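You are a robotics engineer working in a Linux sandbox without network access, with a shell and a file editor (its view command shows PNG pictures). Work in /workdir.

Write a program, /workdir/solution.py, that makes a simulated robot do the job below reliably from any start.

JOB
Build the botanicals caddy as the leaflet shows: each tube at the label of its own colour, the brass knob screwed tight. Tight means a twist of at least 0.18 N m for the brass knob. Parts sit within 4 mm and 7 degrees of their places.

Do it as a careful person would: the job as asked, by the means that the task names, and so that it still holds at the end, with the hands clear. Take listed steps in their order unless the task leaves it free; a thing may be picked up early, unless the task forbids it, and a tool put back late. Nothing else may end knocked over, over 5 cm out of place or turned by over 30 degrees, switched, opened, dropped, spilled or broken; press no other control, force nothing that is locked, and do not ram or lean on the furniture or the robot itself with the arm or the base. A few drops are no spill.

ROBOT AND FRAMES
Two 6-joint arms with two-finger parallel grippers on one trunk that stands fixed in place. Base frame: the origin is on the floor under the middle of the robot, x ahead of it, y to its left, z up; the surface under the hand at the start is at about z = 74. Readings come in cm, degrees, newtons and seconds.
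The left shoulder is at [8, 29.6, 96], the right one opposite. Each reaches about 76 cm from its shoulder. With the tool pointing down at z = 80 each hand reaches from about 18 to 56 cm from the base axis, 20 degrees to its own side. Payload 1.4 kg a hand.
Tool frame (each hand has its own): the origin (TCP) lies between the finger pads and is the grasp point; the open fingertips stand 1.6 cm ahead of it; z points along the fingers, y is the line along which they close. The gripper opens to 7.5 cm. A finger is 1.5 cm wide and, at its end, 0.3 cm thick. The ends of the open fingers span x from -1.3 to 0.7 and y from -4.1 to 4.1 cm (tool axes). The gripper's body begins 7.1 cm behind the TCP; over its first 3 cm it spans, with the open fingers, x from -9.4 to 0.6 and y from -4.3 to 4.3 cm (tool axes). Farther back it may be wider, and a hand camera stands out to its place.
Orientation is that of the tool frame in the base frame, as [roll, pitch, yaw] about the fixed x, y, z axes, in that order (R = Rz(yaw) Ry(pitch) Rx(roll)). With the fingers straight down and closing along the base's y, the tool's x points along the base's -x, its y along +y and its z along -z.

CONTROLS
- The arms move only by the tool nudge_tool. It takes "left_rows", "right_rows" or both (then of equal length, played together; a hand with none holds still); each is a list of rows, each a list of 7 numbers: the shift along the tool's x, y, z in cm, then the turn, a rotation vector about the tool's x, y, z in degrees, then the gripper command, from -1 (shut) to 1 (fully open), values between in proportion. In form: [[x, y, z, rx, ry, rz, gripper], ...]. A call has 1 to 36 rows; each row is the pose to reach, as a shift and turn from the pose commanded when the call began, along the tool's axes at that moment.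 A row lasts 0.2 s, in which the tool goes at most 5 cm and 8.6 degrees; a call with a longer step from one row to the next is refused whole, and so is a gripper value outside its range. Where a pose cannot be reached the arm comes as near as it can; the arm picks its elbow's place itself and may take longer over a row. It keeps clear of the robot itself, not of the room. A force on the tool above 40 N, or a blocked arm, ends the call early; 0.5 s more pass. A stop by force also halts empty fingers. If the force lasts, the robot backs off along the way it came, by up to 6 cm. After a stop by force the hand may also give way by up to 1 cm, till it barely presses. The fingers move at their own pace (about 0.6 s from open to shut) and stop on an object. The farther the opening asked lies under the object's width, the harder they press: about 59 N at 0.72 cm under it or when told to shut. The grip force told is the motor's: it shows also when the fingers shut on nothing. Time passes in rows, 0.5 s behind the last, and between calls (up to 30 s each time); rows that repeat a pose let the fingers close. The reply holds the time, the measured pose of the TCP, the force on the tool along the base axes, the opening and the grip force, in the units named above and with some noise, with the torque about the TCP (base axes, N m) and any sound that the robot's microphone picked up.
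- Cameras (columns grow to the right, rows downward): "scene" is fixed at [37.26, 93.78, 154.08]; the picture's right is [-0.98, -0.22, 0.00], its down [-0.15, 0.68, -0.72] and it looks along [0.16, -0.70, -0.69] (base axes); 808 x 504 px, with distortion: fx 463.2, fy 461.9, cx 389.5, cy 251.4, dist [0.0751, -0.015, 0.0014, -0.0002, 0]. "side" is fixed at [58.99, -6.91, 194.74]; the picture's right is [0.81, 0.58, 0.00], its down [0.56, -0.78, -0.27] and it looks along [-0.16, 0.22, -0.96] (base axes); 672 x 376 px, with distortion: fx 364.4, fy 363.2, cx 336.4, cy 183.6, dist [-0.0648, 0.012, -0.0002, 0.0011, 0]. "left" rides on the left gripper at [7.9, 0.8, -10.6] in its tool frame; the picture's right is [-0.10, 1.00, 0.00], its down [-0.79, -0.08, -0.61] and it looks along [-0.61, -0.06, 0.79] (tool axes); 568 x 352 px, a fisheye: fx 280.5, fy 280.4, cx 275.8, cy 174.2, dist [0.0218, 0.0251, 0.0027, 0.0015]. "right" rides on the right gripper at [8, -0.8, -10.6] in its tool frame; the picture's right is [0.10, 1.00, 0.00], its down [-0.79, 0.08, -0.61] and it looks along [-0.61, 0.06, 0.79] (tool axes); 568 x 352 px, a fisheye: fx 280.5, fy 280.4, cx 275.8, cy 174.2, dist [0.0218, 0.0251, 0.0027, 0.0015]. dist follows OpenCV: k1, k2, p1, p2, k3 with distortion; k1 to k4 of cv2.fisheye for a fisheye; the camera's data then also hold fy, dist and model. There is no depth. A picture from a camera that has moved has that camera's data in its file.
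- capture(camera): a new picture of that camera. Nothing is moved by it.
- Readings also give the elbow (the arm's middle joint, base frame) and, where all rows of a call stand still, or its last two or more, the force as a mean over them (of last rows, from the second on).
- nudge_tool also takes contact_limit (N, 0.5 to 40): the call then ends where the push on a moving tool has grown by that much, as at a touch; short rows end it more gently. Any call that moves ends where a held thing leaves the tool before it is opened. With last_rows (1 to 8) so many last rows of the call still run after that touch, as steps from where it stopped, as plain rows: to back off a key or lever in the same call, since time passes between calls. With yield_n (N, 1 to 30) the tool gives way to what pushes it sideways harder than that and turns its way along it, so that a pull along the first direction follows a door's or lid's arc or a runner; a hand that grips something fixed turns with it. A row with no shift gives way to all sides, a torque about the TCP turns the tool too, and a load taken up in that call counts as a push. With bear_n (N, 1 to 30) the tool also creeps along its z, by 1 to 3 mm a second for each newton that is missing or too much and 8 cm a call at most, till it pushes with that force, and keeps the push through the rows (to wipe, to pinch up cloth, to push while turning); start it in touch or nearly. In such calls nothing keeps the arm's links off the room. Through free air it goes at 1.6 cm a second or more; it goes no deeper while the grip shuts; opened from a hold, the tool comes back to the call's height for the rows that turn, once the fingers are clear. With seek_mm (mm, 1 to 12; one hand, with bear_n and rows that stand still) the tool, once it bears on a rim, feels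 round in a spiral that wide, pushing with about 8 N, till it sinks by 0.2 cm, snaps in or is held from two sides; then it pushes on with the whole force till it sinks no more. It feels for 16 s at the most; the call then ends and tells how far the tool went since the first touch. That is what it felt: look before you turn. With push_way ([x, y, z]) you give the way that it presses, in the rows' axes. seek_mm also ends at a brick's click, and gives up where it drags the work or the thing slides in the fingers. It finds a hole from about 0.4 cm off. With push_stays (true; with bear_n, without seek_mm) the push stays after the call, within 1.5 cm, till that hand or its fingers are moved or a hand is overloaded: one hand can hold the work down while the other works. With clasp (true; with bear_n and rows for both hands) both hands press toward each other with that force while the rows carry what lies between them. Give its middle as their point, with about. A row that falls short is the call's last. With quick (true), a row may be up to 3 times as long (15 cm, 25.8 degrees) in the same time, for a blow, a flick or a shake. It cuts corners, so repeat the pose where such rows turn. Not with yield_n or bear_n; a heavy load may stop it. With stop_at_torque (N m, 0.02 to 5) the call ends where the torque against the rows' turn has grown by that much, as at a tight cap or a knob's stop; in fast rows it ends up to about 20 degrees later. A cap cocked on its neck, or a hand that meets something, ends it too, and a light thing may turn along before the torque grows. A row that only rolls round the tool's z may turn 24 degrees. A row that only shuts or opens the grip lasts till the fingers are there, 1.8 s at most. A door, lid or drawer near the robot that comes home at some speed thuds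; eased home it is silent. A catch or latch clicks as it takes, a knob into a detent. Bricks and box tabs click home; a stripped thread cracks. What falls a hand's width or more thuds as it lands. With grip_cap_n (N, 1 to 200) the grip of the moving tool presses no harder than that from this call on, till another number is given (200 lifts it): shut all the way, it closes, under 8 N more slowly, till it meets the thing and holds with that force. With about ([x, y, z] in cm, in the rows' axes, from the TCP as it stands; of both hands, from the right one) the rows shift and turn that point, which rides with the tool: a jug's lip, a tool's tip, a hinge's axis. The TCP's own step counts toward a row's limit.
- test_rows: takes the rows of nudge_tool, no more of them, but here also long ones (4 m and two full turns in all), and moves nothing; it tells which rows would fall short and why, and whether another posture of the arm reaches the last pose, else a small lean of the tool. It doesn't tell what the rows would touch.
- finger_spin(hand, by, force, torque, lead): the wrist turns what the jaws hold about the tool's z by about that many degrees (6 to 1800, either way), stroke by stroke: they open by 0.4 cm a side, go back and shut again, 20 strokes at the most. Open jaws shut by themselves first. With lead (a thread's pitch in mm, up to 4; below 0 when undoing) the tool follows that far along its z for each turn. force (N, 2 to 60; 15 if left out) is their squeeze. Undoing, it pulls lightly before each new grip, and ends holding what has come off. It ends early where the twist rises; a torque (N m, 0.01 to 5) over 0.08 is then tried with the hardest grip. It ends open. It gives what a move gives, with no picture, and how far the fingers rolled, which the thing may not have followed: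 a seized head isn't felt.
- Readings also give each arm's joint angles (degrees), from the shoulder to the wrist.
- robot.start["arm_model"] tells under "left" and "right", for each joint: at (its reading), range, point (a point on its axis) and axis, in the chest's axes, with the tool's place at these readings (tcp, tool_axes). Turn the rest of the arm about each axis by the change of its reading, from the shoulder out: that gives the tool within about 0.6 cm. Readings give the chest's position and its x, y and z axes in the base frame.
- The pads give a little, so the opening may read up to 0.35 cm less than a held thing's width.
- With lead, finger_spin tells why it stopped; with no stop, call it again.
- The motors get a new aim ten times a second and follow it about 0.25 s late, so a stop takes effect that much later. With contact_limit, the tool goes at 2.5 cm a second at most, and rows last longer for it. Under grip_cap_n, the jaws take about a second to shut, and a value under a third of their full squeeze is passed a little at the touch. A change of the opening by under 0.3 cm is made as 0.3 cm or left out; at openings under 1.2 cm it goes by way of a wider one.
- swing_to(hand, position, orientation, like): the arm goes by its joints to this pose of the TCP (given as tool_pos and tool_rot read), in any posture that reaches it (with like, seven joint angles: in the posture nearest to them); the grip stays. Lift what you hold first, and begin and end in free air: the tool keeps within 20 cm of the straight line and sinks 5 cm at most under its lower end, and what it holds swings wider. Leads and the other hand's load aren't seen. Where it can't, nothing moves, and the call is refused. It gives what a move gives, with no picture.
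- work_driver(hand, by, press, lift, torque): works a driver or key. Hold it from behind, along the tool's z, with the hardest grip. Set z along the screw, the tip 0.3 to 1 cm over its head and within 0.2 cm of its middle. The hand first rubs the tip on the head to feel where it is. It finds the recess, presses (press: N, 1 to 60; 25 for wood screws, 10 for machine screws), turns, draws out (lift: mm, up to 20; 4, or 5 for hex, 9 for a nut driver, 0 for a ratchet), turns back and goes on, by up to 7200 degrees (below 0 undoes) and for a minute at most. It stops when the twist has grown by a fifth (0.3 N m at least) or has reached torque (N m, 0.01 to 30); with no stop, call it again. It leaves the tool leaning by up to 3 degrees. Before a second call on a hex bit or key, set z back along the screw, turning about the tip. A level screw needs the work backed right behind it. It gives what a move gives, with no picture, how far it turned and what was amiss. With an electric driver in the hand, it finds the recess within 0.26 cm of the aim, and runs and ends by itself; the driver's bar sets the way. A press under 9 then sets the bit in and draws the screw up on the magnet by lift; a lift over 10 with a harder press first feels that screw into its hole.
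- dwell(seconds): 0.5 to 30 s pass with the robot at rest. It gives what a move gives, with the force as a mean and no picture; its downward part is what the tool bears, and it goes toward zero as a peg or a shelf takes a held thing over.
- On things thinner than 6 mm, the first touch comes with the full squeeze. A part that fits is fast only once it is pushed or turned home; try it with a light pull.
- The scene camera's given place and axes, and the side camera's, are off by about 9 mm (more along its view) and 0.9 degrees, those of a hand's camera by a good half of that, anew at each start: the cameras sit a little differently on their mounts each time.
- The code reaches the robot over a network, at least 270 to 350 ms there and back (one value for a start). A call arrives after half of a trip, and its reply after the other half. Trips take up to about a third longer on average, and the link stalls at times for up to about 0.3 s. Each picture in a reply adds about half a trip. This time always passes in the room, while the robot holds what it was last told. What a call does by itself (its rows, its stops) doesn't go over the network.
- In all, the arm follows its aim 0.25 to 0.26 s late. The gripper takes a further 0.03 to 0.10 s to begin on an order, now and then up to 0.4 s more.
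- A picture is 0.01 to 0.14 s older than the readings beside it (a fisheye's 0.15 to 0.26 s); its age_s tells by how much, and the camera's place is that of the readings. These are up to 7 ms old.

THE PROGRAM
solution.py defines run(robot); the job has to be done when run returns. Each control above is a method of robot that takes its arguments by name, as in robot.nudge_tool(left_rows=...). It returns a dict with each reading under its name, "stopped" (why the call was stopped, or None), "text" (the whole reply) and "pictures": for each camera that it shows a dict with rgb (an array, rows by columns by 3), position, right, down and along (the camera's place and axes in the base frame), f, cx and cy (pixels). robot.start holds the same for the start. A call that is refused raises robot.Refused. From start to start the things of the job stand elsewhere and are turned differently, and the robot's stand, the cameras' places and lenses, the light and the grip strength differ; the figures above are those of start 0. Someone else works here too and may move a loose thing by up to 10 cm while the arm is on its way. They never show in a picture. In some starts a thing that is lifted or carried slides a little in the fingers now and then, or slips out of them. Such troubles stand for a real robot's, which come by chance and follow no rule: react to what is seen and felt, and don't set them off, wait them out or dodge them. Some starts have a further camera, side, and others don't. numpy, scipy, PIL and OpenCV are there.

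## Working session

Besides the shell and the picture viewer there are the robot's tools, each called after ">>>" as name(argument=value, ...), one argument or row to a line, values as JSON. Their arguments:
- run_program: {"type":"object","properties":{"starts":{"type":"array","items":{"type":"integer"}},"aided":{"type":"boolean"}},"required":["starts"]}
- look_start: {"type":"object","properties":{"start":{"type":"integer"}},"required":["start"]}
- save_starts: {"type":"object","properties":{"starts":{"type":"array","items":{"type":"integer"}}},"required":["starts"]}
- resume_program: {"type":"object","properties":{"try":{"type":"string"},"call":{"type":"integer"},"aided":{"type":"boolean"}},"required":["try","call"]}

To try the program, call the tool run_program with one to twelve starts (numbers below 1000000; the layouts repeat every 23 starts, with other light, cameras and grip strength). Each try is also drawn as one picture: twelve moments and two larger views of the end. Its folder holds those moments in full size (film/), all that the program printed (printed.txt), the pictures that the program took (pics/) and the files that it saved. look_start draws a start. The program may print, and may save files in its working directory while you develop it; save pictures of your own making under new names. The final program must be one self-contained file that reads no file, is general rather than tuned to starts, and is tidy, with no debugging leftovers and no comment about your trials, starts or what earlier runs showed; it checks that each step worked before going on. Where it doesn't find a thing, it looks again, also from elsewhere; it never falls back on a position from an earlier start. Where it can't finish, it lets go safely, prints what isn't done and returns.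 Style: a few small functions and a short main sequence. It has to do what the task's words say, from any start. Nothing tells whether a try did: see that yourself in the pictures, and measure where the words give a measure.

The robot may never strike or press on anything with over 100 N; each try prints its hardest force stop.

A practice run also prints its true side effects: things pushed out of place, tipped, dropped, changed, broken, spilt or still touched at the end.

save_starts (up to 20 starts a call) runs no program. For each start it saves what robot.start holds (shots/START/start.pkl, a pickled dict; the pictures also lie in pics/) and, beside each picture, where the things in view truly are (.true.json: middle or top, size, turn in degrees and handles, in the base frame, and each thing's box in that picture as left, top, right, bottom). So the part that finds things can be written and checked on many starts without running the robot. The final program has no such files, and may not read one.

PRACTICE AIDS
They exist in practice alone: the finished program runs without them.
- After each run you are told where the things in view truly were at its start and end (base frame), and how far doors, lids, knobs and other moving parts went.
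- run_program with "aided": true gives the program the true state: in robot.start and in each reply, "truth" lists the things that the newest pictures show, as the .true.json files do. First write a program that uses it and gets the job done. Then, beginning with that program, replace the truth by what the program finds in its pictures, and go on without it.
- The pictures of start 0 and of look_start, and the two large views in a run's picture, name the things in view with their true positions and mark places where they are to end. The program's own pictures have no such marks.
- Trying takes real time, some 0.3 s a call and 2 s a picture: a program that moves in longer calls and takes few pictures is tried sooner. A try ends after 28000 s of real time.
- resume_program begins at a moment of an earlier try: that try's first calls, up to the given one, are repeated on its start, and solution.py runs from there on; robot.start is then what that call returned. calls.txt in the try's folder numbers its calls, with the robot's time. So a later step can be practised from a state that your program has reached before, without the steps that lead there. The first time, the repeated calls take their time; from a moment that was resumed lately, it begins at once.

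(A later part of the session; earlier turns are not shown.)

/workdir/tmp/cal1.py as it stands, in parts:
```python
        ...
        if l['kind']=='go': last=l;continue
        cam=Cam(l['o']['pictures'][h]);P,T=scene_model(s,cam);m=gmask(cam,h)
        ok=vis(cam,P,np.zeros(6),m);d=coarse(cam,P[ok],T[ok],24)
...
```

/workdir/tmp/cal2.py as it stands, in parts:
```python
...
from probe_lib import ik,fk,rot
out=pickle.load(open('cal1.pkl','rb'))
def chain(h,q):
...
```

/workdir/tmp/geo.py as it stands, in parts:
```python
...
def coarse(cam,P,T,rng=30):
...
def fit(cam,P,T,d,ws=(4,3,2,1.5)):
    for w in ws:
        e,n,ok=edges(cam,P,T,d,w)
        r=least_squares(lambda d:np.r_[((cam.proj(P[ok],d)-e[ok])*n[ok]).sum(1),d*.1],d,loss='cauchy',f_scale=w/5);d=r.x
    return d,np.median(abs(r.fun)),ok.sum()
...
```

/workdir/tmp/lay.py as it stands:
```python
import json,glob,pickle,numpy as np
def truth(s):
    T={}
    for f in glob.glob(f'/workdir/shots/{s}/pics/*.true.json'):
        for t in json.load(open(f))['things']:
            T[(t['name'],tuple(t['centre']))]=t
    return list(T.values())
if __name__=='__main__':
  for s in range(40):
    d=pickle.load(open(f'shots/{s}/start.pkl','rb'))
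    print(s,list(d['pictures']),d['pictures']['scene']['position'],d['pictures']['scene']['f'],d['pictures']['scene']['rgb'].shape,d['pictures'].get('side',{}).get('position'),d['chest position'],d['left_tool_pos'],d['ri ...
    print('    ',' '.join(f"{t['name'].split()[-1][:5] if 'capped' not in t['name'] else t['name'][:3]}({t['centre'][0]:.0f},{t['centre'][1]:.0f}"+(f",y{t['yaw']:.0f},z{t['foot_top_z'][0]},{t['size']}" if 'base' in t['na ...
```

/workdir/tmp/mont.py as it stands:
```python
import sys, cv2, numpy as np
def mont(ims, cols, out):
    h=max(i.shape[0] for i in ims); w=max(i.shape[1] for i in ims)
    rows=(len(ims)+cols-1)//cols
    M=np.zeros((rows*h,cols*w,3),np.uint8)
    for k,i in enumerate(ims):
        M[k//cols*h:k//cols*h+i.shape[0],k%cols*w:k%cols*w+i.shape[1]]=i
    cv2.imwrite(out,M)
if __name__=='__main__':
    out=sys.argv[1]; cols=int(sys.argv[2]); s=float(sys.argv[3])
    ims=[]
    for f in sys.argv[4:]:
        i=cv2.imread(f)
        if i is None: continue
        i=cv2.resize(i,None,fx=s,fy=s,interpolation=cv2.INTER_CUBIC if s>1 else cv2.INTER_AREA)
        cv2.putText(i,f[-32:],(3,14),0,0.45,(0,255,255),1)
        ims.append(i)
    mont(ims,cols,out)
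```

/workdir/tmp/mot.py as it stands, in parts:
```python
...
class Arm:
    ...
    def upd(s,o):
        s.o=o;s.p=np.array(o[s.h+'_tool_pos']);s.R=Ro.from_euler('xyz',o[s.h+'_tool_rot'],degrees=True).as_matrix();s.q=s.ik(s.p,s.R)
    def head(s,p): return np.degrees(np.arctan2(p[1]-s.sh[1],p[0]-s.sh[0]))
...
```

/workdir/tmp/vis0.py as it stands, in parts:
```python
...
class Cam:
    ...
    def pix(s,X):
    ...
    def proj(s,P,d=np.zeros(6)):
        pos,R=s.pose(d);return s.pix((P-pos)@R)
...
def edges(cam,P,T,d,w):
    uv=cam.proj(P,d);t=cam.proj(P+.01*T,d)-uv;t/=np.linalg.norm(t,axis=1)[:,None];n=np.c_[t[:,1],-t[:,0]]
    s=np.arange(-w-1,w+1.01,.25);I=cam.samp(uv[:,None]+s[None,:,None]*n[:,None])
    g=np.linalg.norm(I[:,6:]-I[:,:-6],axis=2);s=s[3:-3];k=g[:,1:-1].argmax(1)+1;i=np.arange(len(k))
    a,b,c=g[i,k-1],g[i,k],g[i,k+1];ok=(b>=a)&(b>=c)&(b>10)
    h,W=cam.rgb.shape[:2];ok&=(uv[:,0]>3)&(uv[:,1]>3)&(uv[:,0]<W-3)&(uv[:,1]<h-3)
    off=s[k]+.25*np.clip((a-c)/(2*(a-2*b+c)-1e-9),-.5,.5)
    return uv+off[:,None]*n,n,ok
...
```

View /workdir/tmp/a.png

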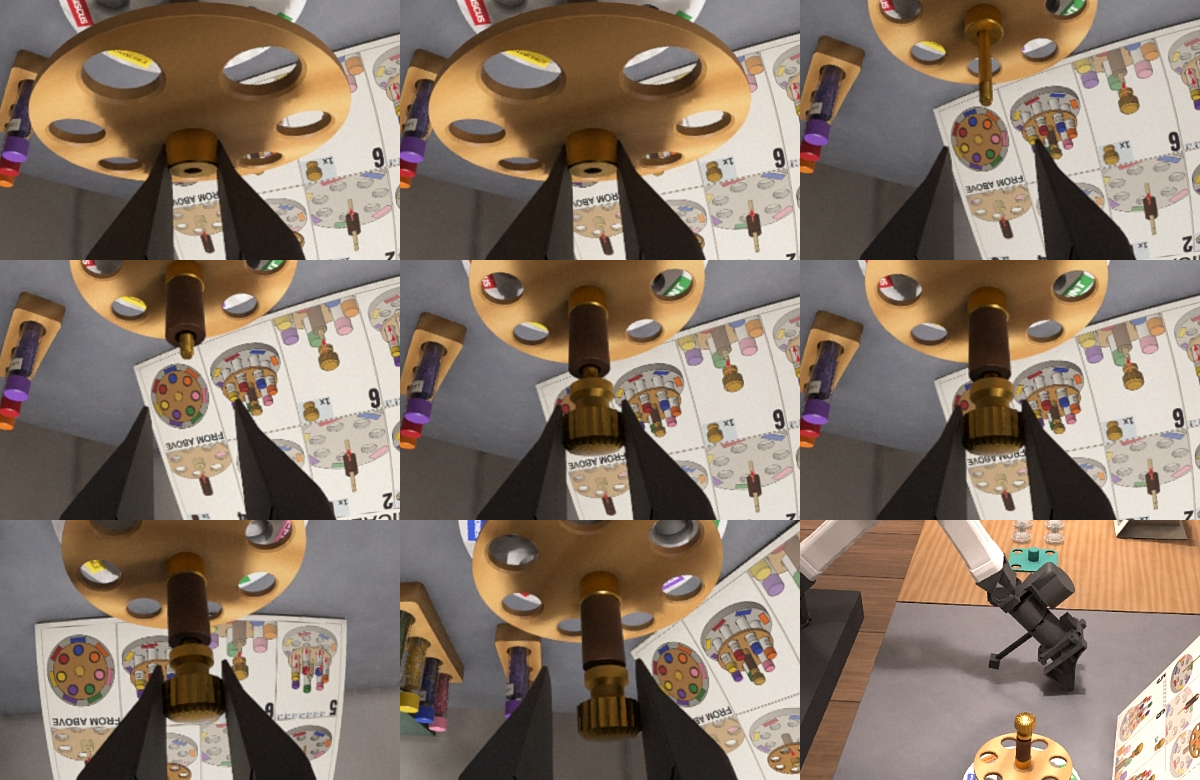

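```bash
cd /workdir/tmp; python3 - <<'E'
from vis0 import *
def ray(cam,uv):
    r=least_squares(lambda x:cam.pix(np.r_[x,1])-uv,[0,0]).x;return cam.R@np.r_[r,1]
res={'left':[],'right':[]}
for s in range(40):
    d=pickle.load(open(f'../shots/{s}/start.pkl','rb'))
    for h in res:
        c=Cam(d['pictures'][h]);R=Ro.from_euler('xyz',d[h+'_tool_rot'],degrees=True).as_matrix()
        res[h].append(np.r_[R.T@(c.pos-d[h+'_tool_pos']),Ro.from_matrix(R.T@c.R).as_rotvec(degrees=True)])
for h in res:print(h,np.mean(res[h],0),np.std(res[h],0))
ims=[]
for f in ('026','047'):
    i=cv2.imread(f'../runs/004_start1/pics/{f}_left.png')[110:352,80:510];i=(255*(i/255.)**.55).astype(np.uint8);i=cv2.resize(i,None,fx=3,fy=3,interpolation=cv2.INTER_CUBIC)
    for x in range(80,510,20):
        for y in range(120,352,20):cv2.circle(i,((x-80)*3+1,(y-110)*3+1),1,(0,255,0),-1)
        cv2.putText(i,str(x),((x-80)*3-10,12),0,.4,(0,0,255))
    for y in range(120,352,20):cv2.putText(i,str(y),(2,(y-110)*3+4),0,.4,(0,0,255))
    ims.append(i)
mont(ims,1,'a.png')
E
```

```text
left [  7.952   0.77  -10.637 -28.443 -31.364  91.748] [0.054 0.042 0.02  0.059 0.067 0.064]
right [  7.949  -0.769 -10.698 -30.564 -27.717  81.089] [0.049 0.06  0.019 0.06  0.068 0.061]
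```

View /workdir/tmp/a.png

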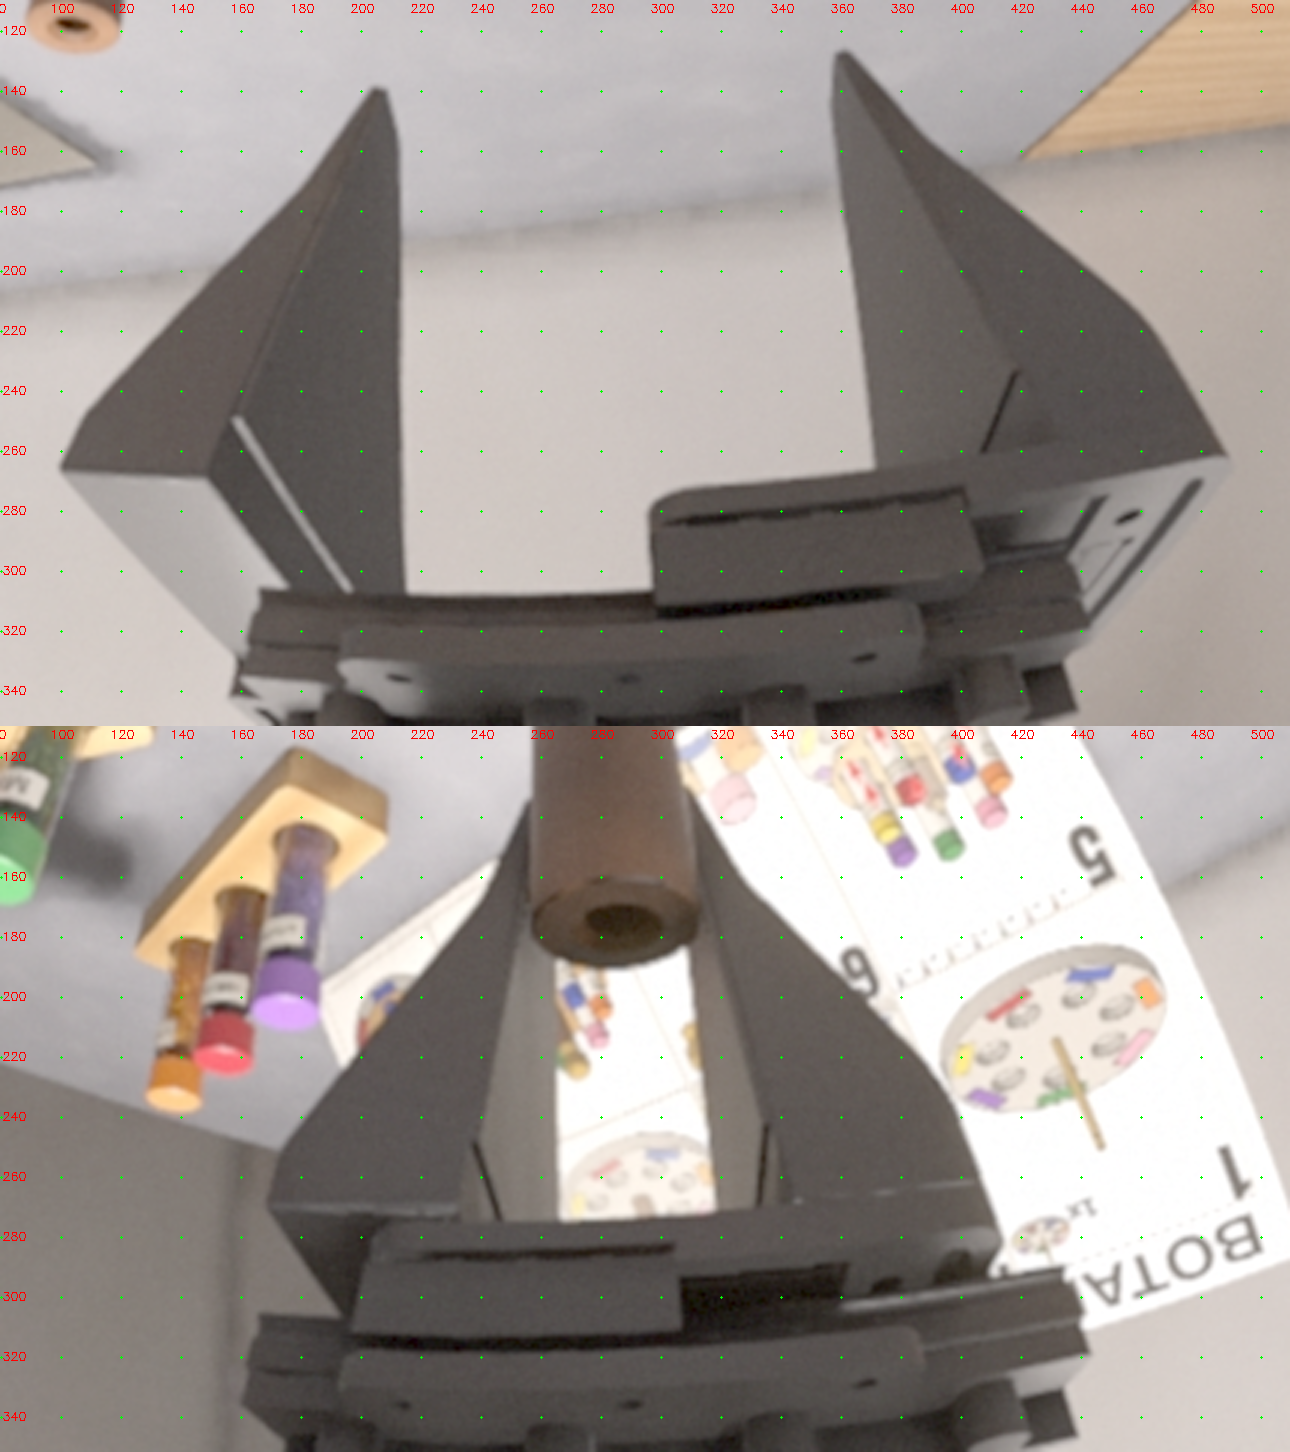

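```bash
cd /workdir/tmp; cat > fing.py <<'E'
from geo import *
A=[]
for o in pickle.load(open('cal1.pkl','rb')):
    if o['s']==3 and o['h']=='left':
        h=o['h'];d=o['o'];c=Cam(dict(o['pic'],rgb=np.zeros((2,2,3))));R=Ro.from_euler('xyz',d[h+'_tool_rot'],degrees=True).as_matrix()
        A.append(np.r_[R.T@(c.pos-d[h+'_tool_pos']),Ro.from_matrix(R.T@c.R).as_rotvec(degrees=True)])
print('within run',np.mean(A,0),np.std(A,0))
def toolcam(pic,d,h):
    c=Cam(pic);R=Ro.from_euler('xyz',d[h+'_tool_rot'],degrees=True).as_matrix();c.pos=R.T@(c.pos-d[h+'_tool_pos']);c.R=R.T@c.R;c.w=d[h+'_width'];return c
C=[toolcam(d['pictures'][h],d,h) for d in (pickle.load(open(f'../shots/{s}/start.pkl','rb')) for s in range(40)) for h in ('left','right')]
def model(g,w):
    P=[];T=[]
    for sg in(1,-1):
        for L,n in (([(g[0],0,1.4),(g[1],0,.7),(g[2],0,0),(g[3],0,-1.5),(g[4],0,-3.5)],5),([(.6,g[5],1.3),(.6,g[6],0),(.6,g[7],-1.3),(.6,g[8],-3),(.6,g[9],-4.6)],5),([(g[10],.05,1.6),(g[10],.25,1.6)],3)):
            L=(np.array(L)+[0,w/2,0])*[1,sg,1]
            for a,b in zip(L,L[1:]):
                s=(np.arange(n)[:,None]+.5)/n;P.append(a+s*(b-a));T.append(0*s+b-a)
    return np.vstack(P),np.vstack(T)
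c=C[2]
def ray(uv):return c.R@np.r_[least_squares(lambda x:c.pix(np.r_[x,1])-uv,[0,0]).x,1]
for uv in ((208,140),(212,155),(213,200),(213,260)):r=ray(np.array(uv));print(c.pos+r*(-3.75-c.pos[1])/r[1],end='')
for uv in ((358,128),(357,140),(364,200),(371,260)):r=ray(np.array(uv));print(c.pos+r*(3.75-c.pos[1])/r[1],end='')
print()
g=np.array([-.1,-.7,-1.1,-2,-3.2,.3,.5,.75,1.55,2.3,.5]);D=[]
for c in C:
    P,T=model(g,c.w);D.append(fit(c,P,T,coarse(c,P,T,16),(8,6,5,4,3))[0])
for w in (4,3,3,2,2,1.5,1.5,1.5):
    H=np.eye(11)*.01;b=np.zeros(11);S=[]
    for c,d in zip(C,D):
        e,n,ok=edges(c,*model(g,c.w),d,w);f=lambda x:((c.proj(model(x[6:],c.w)[0][ok],x[:6])-e[ok])*n[ok]).sum(1)
        x=np.r_[d,g];r=f(x);J=np.array([(f(x+1e-4*v)-r)/1e-4 for v in np.eye(17)]).T;W=1/(1+(r/(w/5))**2)
        h=J.T@(J*W[:,None]);v=-J.T@(r*W);pr=np.diag([1,1,1,.8,.8,.8])*2;h[:6,:6]+=pr;v[:6]-=pr@d;i=np.linalg.inv(h[:6,:6])
        H+=h[6:,6:]-h[6:,:6]@i@h[:6,6:];b+=v[6:]-h[6:,:6]@i@v[:6];S.append((i,h[:6,6:],v[:6],np.median(abs(r))))
    dg=np.linalg.solve(H,b);g+=dg;D=[d+i@(v-h@dg) for d,(i,h,v,_) in zip(D,S)]
print(g,np.percentile([s[3] for s in S],[50,90,100]));D=np.array(D)
for k in(0,1):print(D[k::2].mean(0),D[k::2].std(0),abs(D[k::2]).max(0))
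E
python3 fing.py
```

```text
within run [  7.895   0.763 -10.617 -28.443 -31.327  91.686] [0.013 0.038 0.016 0.029 0.045 0.042]
[ 0.455 -3.75   2.775][-0.568 -3.75   2.772][-2.303 -3.75   0.79 ][-4.082 -3.75  -2.065][ 2.192  3.75  -0.388][ 1.579  3.75  -0.358][-0.212  3.75  -2.264][-1.626  3.75  -4.351]
[-0.644 -1.266 -1.876 -2.834 -4.158  0.239  0.466  0.699  1.408  2.076  0.449] [0.136 0.169 0.325]
[-0.076 -0.065  0.005 -0.072  0.026  0.082] [0.407 0.239 0.406 0.284 0.26  0.163] [0.921 0.593 1.097 0.594 0.7   0.495]
[-0.08   0.003  0.049  0.002  0.028 -0.127] [0.366 0.317 0.5   0.225 0.248 0.167] [0.931 0.673 1.268 0.522 0.666 0.515]
```

```bash
cd /workdir; ls; ls tmp runs; cat tmp/mot.py; cat tmp/vis0.py
```

```text
pics
runs
shots
solution.py
src
start0
tmp
runs:
003_start1
004_start1
005_start1
005_start2
005_start3
005_start4
006_start2

tmp:
a.png
b.png
cal1.pkl
cal1.py
cal2.py
fing.py
geo.py
kin.py
lag.py
lay.py
mont.py
mot.py
probe_lib.py
vis0.py
import numpy as np, pickle
from scipy.spatial.transform import Rotation as Ro
np.set_printoptions(suppress=True,precision=2,linewidth=170)
LINKS=((2,(2,0,0)),(1,(0,0,26.4)),(1,(0,0,25.22)),(1,(0,0,7.4)),(0,(0,0,0)),(2,(4.4,0,16.65)))
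FR=np.array([.38,.85,.65,.45,.4,.3])
def rot(ax,deg):
    c,s=np.cos(np.radians(deg)),np.sin(np.radians(deg));i,j=(ax+1)%3,(ax+2)%3;M=np.eye(3);M[i,i]=M[j,j]=c;M[i,j]=-s;M[j,i]=s;return M
def ori(psi,phi): return rot(2,psi)@rot(1,180-phi)
OUT=open('log.txt','w')
def log(*a): print(*a,file=OUT,flush=True)
class Arm:
    def __init__(s,robot,h):
        s.r=robot;s.h=h;s.w=7.5;s.sh=np.array([6,30 if h=='left' else -30,96.]);s.upd(robot.start);s.cq=s.q.copy();s.dir=np.zeros(6)
    def fk(s,q):
        p=s.sh;R=np.eye(3)
        for (ax,l),a in zip(LINKS,q):R=R@rot(ax,a);p=p+R@l
        return p,R
    def ik(s,p,R):
        W=p-R@[4.4,0,16.65]-s.sh;a=np.arctan2(W[1],W[0]);u=np.array([np.cos(a),np.sin(a),0]);n=np.array([-u[1],u[0],0])
        z=R[:,2];pit=np.arctan2(z@u,z[2])%(2*np.pi);r=W@u-2-7.4*np.sin(pit);hh=W[2]-7.4*np.cos(pit)
        c=np.clip((r*r+hh*hh-26.4**2-25.22**2)/(2*26.4*25.22),-.9,.99);e=np.arccos(c);q2=np.arctan2(r,hh)-np.arctan2(25.22*np.sin(e),26.4+25.22*c)
        return np.degrees([a,q2,e,pit-q2-e,-np.arcsin(z@n),np.arctan2(R[:,0]@n,R[:,1]@n)])
    def upd(s,o):
        s.o=o;s.p=np.array(o[s.h+'_tool_pos']);s.R=Ro.from_euler('xyz',o[s.h+'_tool_rot'],degrees=True).as_matrix();s.q=s.ik(s.p,s.R)
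    def head(s,p): return np.degrees(np.arctan2(p[1]-s.sh[1],p[0]-s.sh[0]))
    def send(s,Q,tag='',**kw):
        p0,R0=s.fk(s.cq);rows=[]
        for q in Q:
            p,R=s.fk(q);rows.append([*(R0.T@(p-p0)),*Ro.from_matrix(R0.T@R).as_rotvec(degrees=True),s.w/3.75-1])
        o=s.r.nudge_tool(**{s.h+'_rows':np.array(rows).tolist()},**kw);s.upd(o);s.cq=Q[-1]
        ex=[l for l in o['text'].split('\n') if not l.startswith(('t:','left_','right_','chest'))]
        if o['stopped'] or any('reach' in l for l in ex) or 'bear_n' in kw:s.cq=s.q.copy()
        if ex:log('   !!',ex)
        return o
    def go(s,p,R,v=3,tag='',**kw):
        p=np.array(p,float);w=Ro.from_matrix(R@s.R.T).as_rotvec();n=min(34,int(max(np.linalg.norm(p-s.p)/v,np.linalg.norm(w)/.09))+1)
        Q=[];q0=s.q
        for k in np.r_[.1,1:n+1]:
            q=s.ik(s.p+(p-s.p)*k/n,Ro.from_rotvec(w*k/n).as_matrix()@s.R);s.dir=np.clip(s.dir+(q-q0)/.05,-1,1);q0=q;Q.append(q+FR*s.dir)
        o=s.send(Q,**kw);log(s.h,tag,o['t'],'to',p,'err',s.p-p,Ro.from_matrix(s.R@R.T).as_rotvec(degrees=True).round(1),'q',(s.q-q0).round(1),'F',o[s.h+'_force'],o[s.h+'_moment'],o[s.h+'_width']);return o
    def grip(s,w,**kw):
        s.w=w;o=s.send([s.cq],**kw);log('grip',o[s.h+'_width'],o[s.h+'_finger_force']);return o
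def thing(o,name): return [t for t in o['truth'] if name in t['name']]
import numpy as np, cv2, pickle, sys
sys.path.insert(0,'/workdir/tmp')
from scipy.spatial.transform import Rotation as Ro
from scipy.ndimage import map_coordinates
from scipy.optimize import least_squares
from lay import truth
from mont import mont
np.set_printoptions(suppress=True,precision=3,linewidth=170)
class Cam:
    def __init__(s,p):
        s.p=p;s.pos=np.array(p['position']);s.R=Ro.from_matrix(np.array([p['right'],p['down'],p['along']]).T).as_matrix();s.rgb=p['rgb']
        s.img=cv2.GaussianBlur(s.rgb.astype(np.float32),(0,0),0.6)
    def pix(s,X):
        p=s.p;k=p['dist']
        if p['model']=='fisheye':
            r=np.hypot(X[...,0],X[...,1])+1e-9;t=np.arctan2(r,X[...,2]);t2=t*t
            g=t*(1+t2*(k[0]+t2*(k[1]+t2*(k[2]+t2*k[3]))))/r;x,y=X[...,0]*g,X[...,1]*g
        else:
            a,b=X[...,0]/X[...,2],X[...,1]/X[...,2];r2=a*a+b*b;g=1+r2*(k[0]+r2*(k[1]+r2*k[4]))
            x=a*g+2*k[2]*a*b+k[3]*(r2+2*a*a);y=b*g+k[2]*(r2+2*b*b)+2*k[3]*a*b
        return np.stack([x*p['f']+p['cx'],y*p['fy']+p['cy']],-1)
    def pose(s,d): return s.pos+d[:3],Ro.from_rotvec(d[3:6],degrees=True).as_matrix()@s.R
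    def proj(s,P,d=np.zeros(6)):
        pos,R=s.pose(d);return s.pix((P-pos)@R)
    def samp(s,uv): 
        sh=uv.shape[:-1];uv=uv.reshape(-1,2)
        return np.stack([map_coordinates(s.img[...,c],[uv[:,1],uv[:,0]],order=1,mode='nearest') for c in range(3)],-1).reshape(*sh,3)
def circ(c,r,n):
    a=np.arange(n)*2*np.pi/n;u=np.c_[np.cos(a),np.sin(a),0*a]
    return np.array(c)+r*u,np.c_[-u[:,1],u[:,0],0*a]
def edges(cam,P,T,d,w):
    uv=cam.proj(P,d);t=cam.proj(P+.01*T,d)-uv;t/=np.linalg.norm(t,axis=1)[:,None];n=np.c_[t[:,1],-t[:,0]]
    s=np.arange(-w-1,w+1.01,.25);I=cam.samp(uv[:,None]+s[None,:,None]*n[:,None])
    g=np.linalg.norm(I[:,6:]-I[:,:-6],axis=2);s=s[3:-3];k=g[:,1:-1].argmax(1)+1;i=np.arange(len(k))
    a,b,c=g[i,k-1],g[i,k],g[i,k+1];ok=(b>=a)&(b>=c)&(b>10)
    h,W=cam.rgb.shape[:2];ok&=(uv[:,0]>3)&(uv[:,1]>3)&(uv[:,0]<W-3)&(uv[:,1]<h-3)
    off=s[k]+.25*np.clip((a-c)/(2*(a-2*b+c)-1e-9),-.5,.5)
    return uv+off[:,None]*n,n,ok
def top(cam,c,yaw,z,d=np.zeros(6),ext=11,res=.04):
    g=np.arange(-ext,ext,res);X,Y=np.meshgrid(g,-g);a=np.radians(yaw)
    P=np.stack([c[0]+X*np.cos(a)-Y*np.sin(a),c[1]+X*np.sin(a)+Y*np.cos(a),0*X+z],-1)
    uv=cam.proj(P,d).astype(np.float32);return cv2.remap(cam.rgb,uv[...,0],uv[...,1],cv2.INTER_CUBIC)[...,::-1].copy()
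```

```bash
cd /workdir; cat tmp/geo.py; cat tmp/cal2.py; cat tmp/fing.py; cat tmp/lay.py; cat tmp/mont.py
```

```text
from vis0 import *
def base_model(c,yaw,g):
    R,ring,wr,l0,l1,lw,zt=g
    P=[];T=[]
    p,t=circ([c[0],c[1],zt],R,90);P+=[p];T+=[t]
    for k in range(7):
        a=np.radians(yaw-90+k*360/7);u=np.array([np.cos(a),np.sin(a),0]);v=np.array([-u[1],u[0],0]);o=np.array([c[0],c[1],zt])
        p,t=circ(o+ring*u,wr,16);P+=[p];T+=[t]
        for r in (l0,l1):
            s=np.linspace(-.85,.85,7)[:,None]*lw;P+=[o+r*u+s*v];T+=[0*s+v]
        for w in (-lw,lw):
            s=np.array([.3,.7])[:,None];P+=[o+(l0+s*(l1-l0))*u+w*v];T+=[0*s+u]
    return np.vstack(P),np.vstack(T)
def plate_model(c,yaw,g):
    R,ring,wr,hr,br,zh,zt=g
    L=[circ([c[0],c[1],zt],R,70),circ([c[0],c[1],zh],hr,20),circ([c[0],c[1],zh],br,10)]
    for k in range(7):
        a=np.radians(yaw-90+k*360/7);L+=[circ([c[0]+ring*np.cos(a),c[1]+ring*np.sin(a),zt],wr,16)]
    return np.vstack([l[0] for l in L]),np.vstack([l[1] for l in L])
def coarse(cam,P,T,rng=30):
    uv=cam.proj(P);t=cam.proj(P+.01*T)-uv;t/=np.linalg.norm(t,axis=1)[:,None];n=np.c_[t[:,1],-t[:,0]]
    im=cv2.GaussianBlur(cam.img,(0,0),1);gx=cv2.Sobel(im,-1,1,0)/8;gy=cv2.Sobel(im,-1,0,1)/8;best=(0,0)
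    h,w=im.shape[:2]
    for dx in range(-rng,rng+1):
      for dy in range(-rng,rng+1):
        u=np.clip(np.round(uv[:,0]+dx).astype(int),0,w-1);v=np.clip(np.round(uv[:,1]+dy).astype(int),0,h-1)
        s=np.minimum(np.linalg.norm(gx[v,u]*n[:,:1]+gy[v,u]*n[:,1:],axis=1),15).sum()-np.minimum(np.linalg.norm(gx[v,u]*t[:,:1]+gy[v,u]*t[:,1:],axis=1),15).sum()
        if s>best[0]:best=(s,(dx,dy))
    return least_squares(lambda d:np.r_[(cam.proj(P,d)-uv-best[1]).ravel()*.1,d],np.zeros(6)).x
def fit(cam,P,T,d,ws=(4,3,2,1.5)):
    for w in ws:
        e,n,ok=edges(cam,P,T,d,w)
        r=least_squares(lambda d:np.r_[((cam.proj(P[ok],d)-e[ok])*n[ok]).sum(1),d*.1],d,loss='cauchy',f_scale=w/5);d=r.x
    return d,np.median(abs(r.fun)),ok.sum()
if __name__=='__main__':
  for nm,model,g0 in (('base',base_model,[10,5.7,1.4,7.7,9.2,2.15,76]),('plate',plate_model,[8,5.7,1.4,1.3,.45,76.4,74.5])):
    G=[]
    for s in (1,2,3,4,5,14,19,20,24,25,27):
        d=pickle.load(open(f'/workdir/shots/{s}/start.pkl','rb'));c=Cam(d['pictures']['scene'])
        t=[t for t in truth(s) if nm in t['name']][0]
        g=np.array(g0,float);P,T=model(t['centre'],t['yaw'],g)
        d,r,n=fit(c,P,T,coarse(c,P,T,25))
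        for it in range(2):
            e,n,ok=edges(c,*model(t['centre'],t['yaw'],g),d,1.5)
            x=least_squares(lambda x:np.r_[((c.proj(model(t['centre'],t['yaw'],x[6:])[0][ok],x[:6])-e[ok])*n[ok]).sum(1),x[:6]*.2,(x[12]-g0[6])*1,(x[11]-g0[5])*(nm=='plate')],np.r_[d,g],loss='cauchy',f_scale=.3).x
            d,g=x[:6],x[6:]
        print(s,d,g,round(r,2));G.append(g)
    print(nm,np.median(G,0))
from geo import *
from probe_lib import ik,fk,rot
out=pickle.load(open('cal1.pkl','rb'))
def chain(h,q):
    sg=1 if h=='left' else -1
    p=np.array([6,30*sg,96.]);R=np.eye(3);P=[];A=[];Rs=[]
    for ax,s,a,l in ((2,-sg,q[0],(2,0,0)),(1,1,q[1],(0,0,26.4)),(1,1,q[2]-13.78,(0,0,25.22)),(1,1,q[3]+13.78,(0,0,7.4)),(0,-sg,(q[4]-90),(0,0,0)),(2,-sg,q[5],(4.4,0,16.65))):
        P.append(p);A.append(s*R[:,ax]);R=R@rot(ax,s*a);p=p+R@l;Rs.append(R)
    return p,R,np.array(P),np.array(A),Rs
for o in out:
    h=o['h'];r=o['o'];p=np.array(r[h+'_tool_pos']);R=Ro.from_euler('xyz',r[h+'_tool_rot'],degrees=True).as_matrix()
    q=ik(h,p,R);_,_,P,A,Rs=chain(h,q);cam=Cam(dict(o['pic'],rgb=np.zeros((2,2,3))))
    J=np.vstack([np.radians(np.cross(A,cam.pos-P).T),A.T])
    Z=np.zeros((3,3));M=np.block([[R,Z],[Z,R]])
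    ms=[(P[1]+P[2])/2,(P[2]+P[3])/2,P[4],P[4]+R@[0,0,7]];w=[1.4,1,.5,.7];first=[1,2,3,5]
    tau=np.array([sum(w[k]*np.cross(ms[k]-P[j],[0,0,-.098])@A[j] for k in range(4) if first[k]>=j) for j in range(6)])
    lag=ik(h,o['cp'],o['cR'])-q
    B=np.block([[np.eye(3),np.radians(np.cross(np.eye(3),cam.pos-[50,0,76]).T)],[Z,np.eye(3)]])
    o['F']=dict(off=J*2,mount=M*.5,base=B[:,[0,1,5]]*[.03,.03,.3],sag=J*tau*[.2,.2,.2,1,1,1],play=J*np.tanh(lag/.1)*.3,lag=J*lag*.3,sin=np.hstack([J*np.sin(np.radians(q)),J*np.cos(np.radians(q))])*1,stand=B*.5,
       gplay=J*np.tanh(tau/.05)*.3,len=np.vstack([np.array([Rs[1][:,2],Rs[2][:,2],Rs[3][:,2]]).T,Z])*.2)
    o['tau']=tau;o['q']=q;o['lag']=lag;o['J']=J
    f=lambda d:((cam.proj(o['P'],d)-o['e'])*o['n']).sum(1)
    G=np.array([(f(o['d']+1e-3*e)-f(o['d']))/1e-3 for e in np.eye(6)]).T
    o['W']=np.linalg.cholesky(G.T@G/len(G)).T/.1;o['cam']=cam;o['p']=p
def run(keys,show=False):
    res=[]
    for s in (1,2,3,4):
      b=np.array([t for t in truth(s) if 'base' in t['name']][0]['centre']);b[2]=88.2
      for h in ('left','right'):
        O=[o for o in out if o['s']==s and o['h']==h]
        A=np.vstack([o['W']@np.hstack([o['F'][k] for k in keys]) for o in O]);y=np.concatenate([o['W']@o['d'] for o in O])
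        x=np.linalg.solve(A.T@A+np.eye(A.shape[1]),A.T@y)
        E=np.array([o['d']-np.hstack([o['F'][k] for k in keys])@x for o in O])
        tip=np.array([e[:3]+np.cross(np.radians(e[3:]),b-o['cam'].pos) for e,o in zip(E,O)])
        res.append('%.2f/%.1f'%(np.sqrt(((A@x-y)**2).sum()/len(O))*.1,10*np.sqrt((tip**2).sum(1).mean())))
        if show:print(s,h,x.round(1))
    print(keys,'px/mm',' '.join(res))
if __name__=='__main__':
  K=['off','mount','base']
  run(['mount','stand']);run(K,1)
  for k in ('sag','play','lag','sin','stand','gplay','len'):run(K+[k])
  run(K+['sag','play'],1);run(K+['sag','play','gplay','sin','stand'])
  for o in out:
    if o['tag']=='back' and o['s'] in(2,3):print(o['s'],o['h'],o['d'].round(2),o['lag'].round(1))
from geo import *
A=[]
for o in pickle.load(open('cal1.pkl','rb')):
    if o['s']==3 and o['h']=='left':
        h=o['h'];d=o['o'];c=Cam(dict(o['pic'],rgb=np.zeros((2,2,3))));R=Ro.from_euler('xyz',d[h+'_tool_rot'],degrees=True).as_matrix()
        A.append(np.r_[R.T@(c.pos-d[h+'_tool_pos']),Ro.from_matrix(R.T@c.R).as_rotvec(degrees=True)])
print('within run',np.mean(A,0),np.std(A,0))
def toolcam(pic,d,h):
    c=Cam(pic);R=Ro.from_euler('xyz',d[h+'_tool_rot'],degrees=True).as_matrix();c.pos=R.T@(c.pos-d[h+'_tool_pos']);c.R=R.T@c.R;c.w=d[h+'_width'];return c
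C=[toolcam(d['pictures'][h],d,h) for d in (pickle.load(open(f'../shots/{s}/start.pkl','rb')) for s in range(40)) for h in ('left','right')]
def model(g,w):
    P=[];T=[]
    for sg in(1,-1):
        for L,n in (([(g[0],0,1.4),(g[1],0,.7),(g[2],0,0),(g[3],0,-1.5),(g[4],0,-3.5)],5),([(.6,g[5],1.3),(.6,g[6],0),(.6,g[7],-1.3),(.6,g[8],-3),(.6,g[9],-4.6)],5),([(g[10],.05,1.6),(g[10],.25,1.6)],3)):
            L=(np.array(L)+[0,w/2,0])*[1,sg,1]
            for a,b in zip(L,L[1:]):
                s=(np.arange(n)[:,None]+.5)/n;P.append(a+s*(b-a));T.append(0*s+b-a)
    return np.vstack(P),np.vstack(T)
c=C[2]
def ray(uv):return c.R@np.r_[least_squares(lambda x:c.pix(np.r_[x,1])-uv,[0,0]).x,1]
for uv in ((208,140),(212,155),(213,200),(213,260)):r=ray(np.array(uv));print(c.pos+r*(-3.75-c.pos[1])/r[1],end='')
for uv in ((358,128),(357,140),(364,200),(371,260)):r=ray(np.array(uv));print(c.pos+r*(3.75-c.pos[1])/r[1],end='')
print()
g=np.array([-.1,-.7,-1.1,-2,-3.2,.3,.5,.75,1.55,2.3,.5]);D=[]
for c in C:
    P,T=model(g,c.w);D.append(fit(c,P,T,coarse(c,P,T,16),(8,6,5,4,3))[0])
for w in (4,3,3,2,2,1.5,1.5,1.5):
    H=np.eye(11)*.01;b=np.zeros(11);S=[]
    for c,d in zip(C,D):
        e,n,ok=edges(c,*model(g,c.w),d,w);f=lambda x:((c.proj(model(x[6:],c.w)[0][ok],x[:6])-e[ok])*n[ok]).sum(1)
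        x=np.r_[d,g];r=f(x);J=np.array([(f(x+1e-4*v)-r)/1e-4 for v in np.eye(17)]).T;W=1/(1+(r/(w/5))**2)
        h=J.T@(J*W[:,None]);v=-J.T@(r*W);pr=np.diag([1,1,1,.8,.8,.8])*2;h[:6,:6]+=pr;v[:6]-=pr@d;i=np.linalg.inv(h[:6,:6])
        H+=h[6:,6:]-h[6:,:6]@i@h[:6,6:];b+=v[6:]-h[6:,:6]@i@v[:6];S.append((i,h[:6,6:],v[:6],np.median(abs(r))))
    dg=np.linalg.solve(H,b);g+=dg;D=[d+i@(v-h@dg) for d,(i,h,v,_) in zip(D,S)]
print(g,np.percentile([s[3] for s in S],[50,90,100]));D=np.array(D)
for k in(0,1):print(D[k::2].mean(0),D[k::2].std(0),abs(D[k::2]).max(0))
import json,glob,pickle,numpy as np
def truth(s):
    T={}
    for f in glob.glob(f'/workdir/shots/{s}/pics/*.true.json'):
        for t in json.load(open(f))['things']:
            T[(t['name'],tuple(t['centre']))]=t
    return list(T.values())
if __name__=='__main__':
  for s in range(40):
    d=pickle.load(open(f'shots/{s}/start.pkl','rb'))
    print(s,list(d['pictures']),d['pictures']['scene']['position'],d['pictures']['scene']['f'],d['pictures']['scene']['rgb'].shape,d['pictures'].get('side',{}).get('position'),d['chest position'],d['left_tool_pos'],d['right_tool_pos'],d['pictures']['left']['f'])
    print('    ',' '.join(f"{t['name'].split()[-1][:5] if 'capped' not in t['name'] else t['name'][:3]}({t['centre'][0]:.0f},{t['centre'][1]:.0f}"+(f",y{t['yaw']:.0f},z{t['foot_top_z'][0]},{t['size']}" if 'base' in t['name'] else '')+")" for t in sorted(truth(s),key=lambda t:('capped' in t['name'],t['name']))))
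import sys, cv2, numpy as np
def mont(ims, cols, out):
    h=max(i.shape[0] for i in ims); w=max(i.shape[1] for i in ims)
    rows=(len(ims)+cols-1)//cols
    M=np.zeros((rows*h,cols*w,3),np.uint8)
    for k,i in enumerate(ims):
        M[k//cols*h:k//cols*h+i.shape[0],k%cols*w:k%cols*w+i.shape[1]]=i
    cv2.imwrite(out,M)
if __name__=='__main__':
    out=sys.argv[1]; cols=int(sys.argv[2]); s=float(sys.argv[3])
    ims=[]
    for f in sys.argv[4:]:
        i=cv2.imread(f)
        if i is None: continue
        i=cv2.resize(i,None,fx=s,fy=s,interpolation=cv2.INTER_CUBIC if s>1 else cv2.INTER_AREA)
        cv2.putText(i,f[-32:],(3,14),0,0.45,(0,255,255),1)
        ims.append(i)
    mont(ims,cols,out)
```

```bash
cd /workdir; ls src; ls shots/2/pics; python3 tmp/mont.py tmp/a.png 2 1 shots/2/pics/*scene.png shots/2/pics/*side.png shots/2/pics/*left.png shots/2/pics/*right.png; ls runs/006_start2/pics | grep png | tr '\n' ' ' | head -c 600; ls runs/004_start1/pics | grep png | tr '\n' ' '
```

```text
000_left.json
000_left.png
000_left.true.json
000_right.json
000_right.png
000_right.true.json
000_scene.json
000_scene.png
000_scene.true.json
000_side.json
000_side.png
000_side.true.json
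000_left.png 000_right.png 000_scene.png 000_side.png 006_left.png 012_left.png 015_left.png 018_left.png 023_left.png 025_left.png 030_left.png 033_left.png 037_left.png 040_left.png 045_left.png 047_left.png 052_left.png 055_left.png 059_left.png 062_left.png 067_left.png 069_left.png 074_left.png 078_left.png 081_left.png 084_left.png 091_left.png 096_left.png 099_left.png 102_left.png 106_left.png 109_left.png 113_left.png 116_left.png 120_left.png 123_left.png 127_left.png 130_left.png 134_left.png 136_left.png 141_left.png 143_left.png 148_left.png 150_left.png 155_left.png 158_left.png 000_left.png 000_right.png 000_scene.png 000_side.png 002_left.png 003_left.png 005_left.png 008_left.png 010_left.png 014_left.png 019_left.png 021_left.png 026_left.png 029_left.png 034_left.png 036_left.png 039_left.png 040_scene.png 042_left.png 045_left.png 047_left.png 049_left.png 052_left.png 054_left.png 057_left.png 059_right.png 062_right.png 064_right.png 066_right.png 069_right.png 071_right.png 074_right.png 075_left.png 076_scene.png 077_side.png 
```

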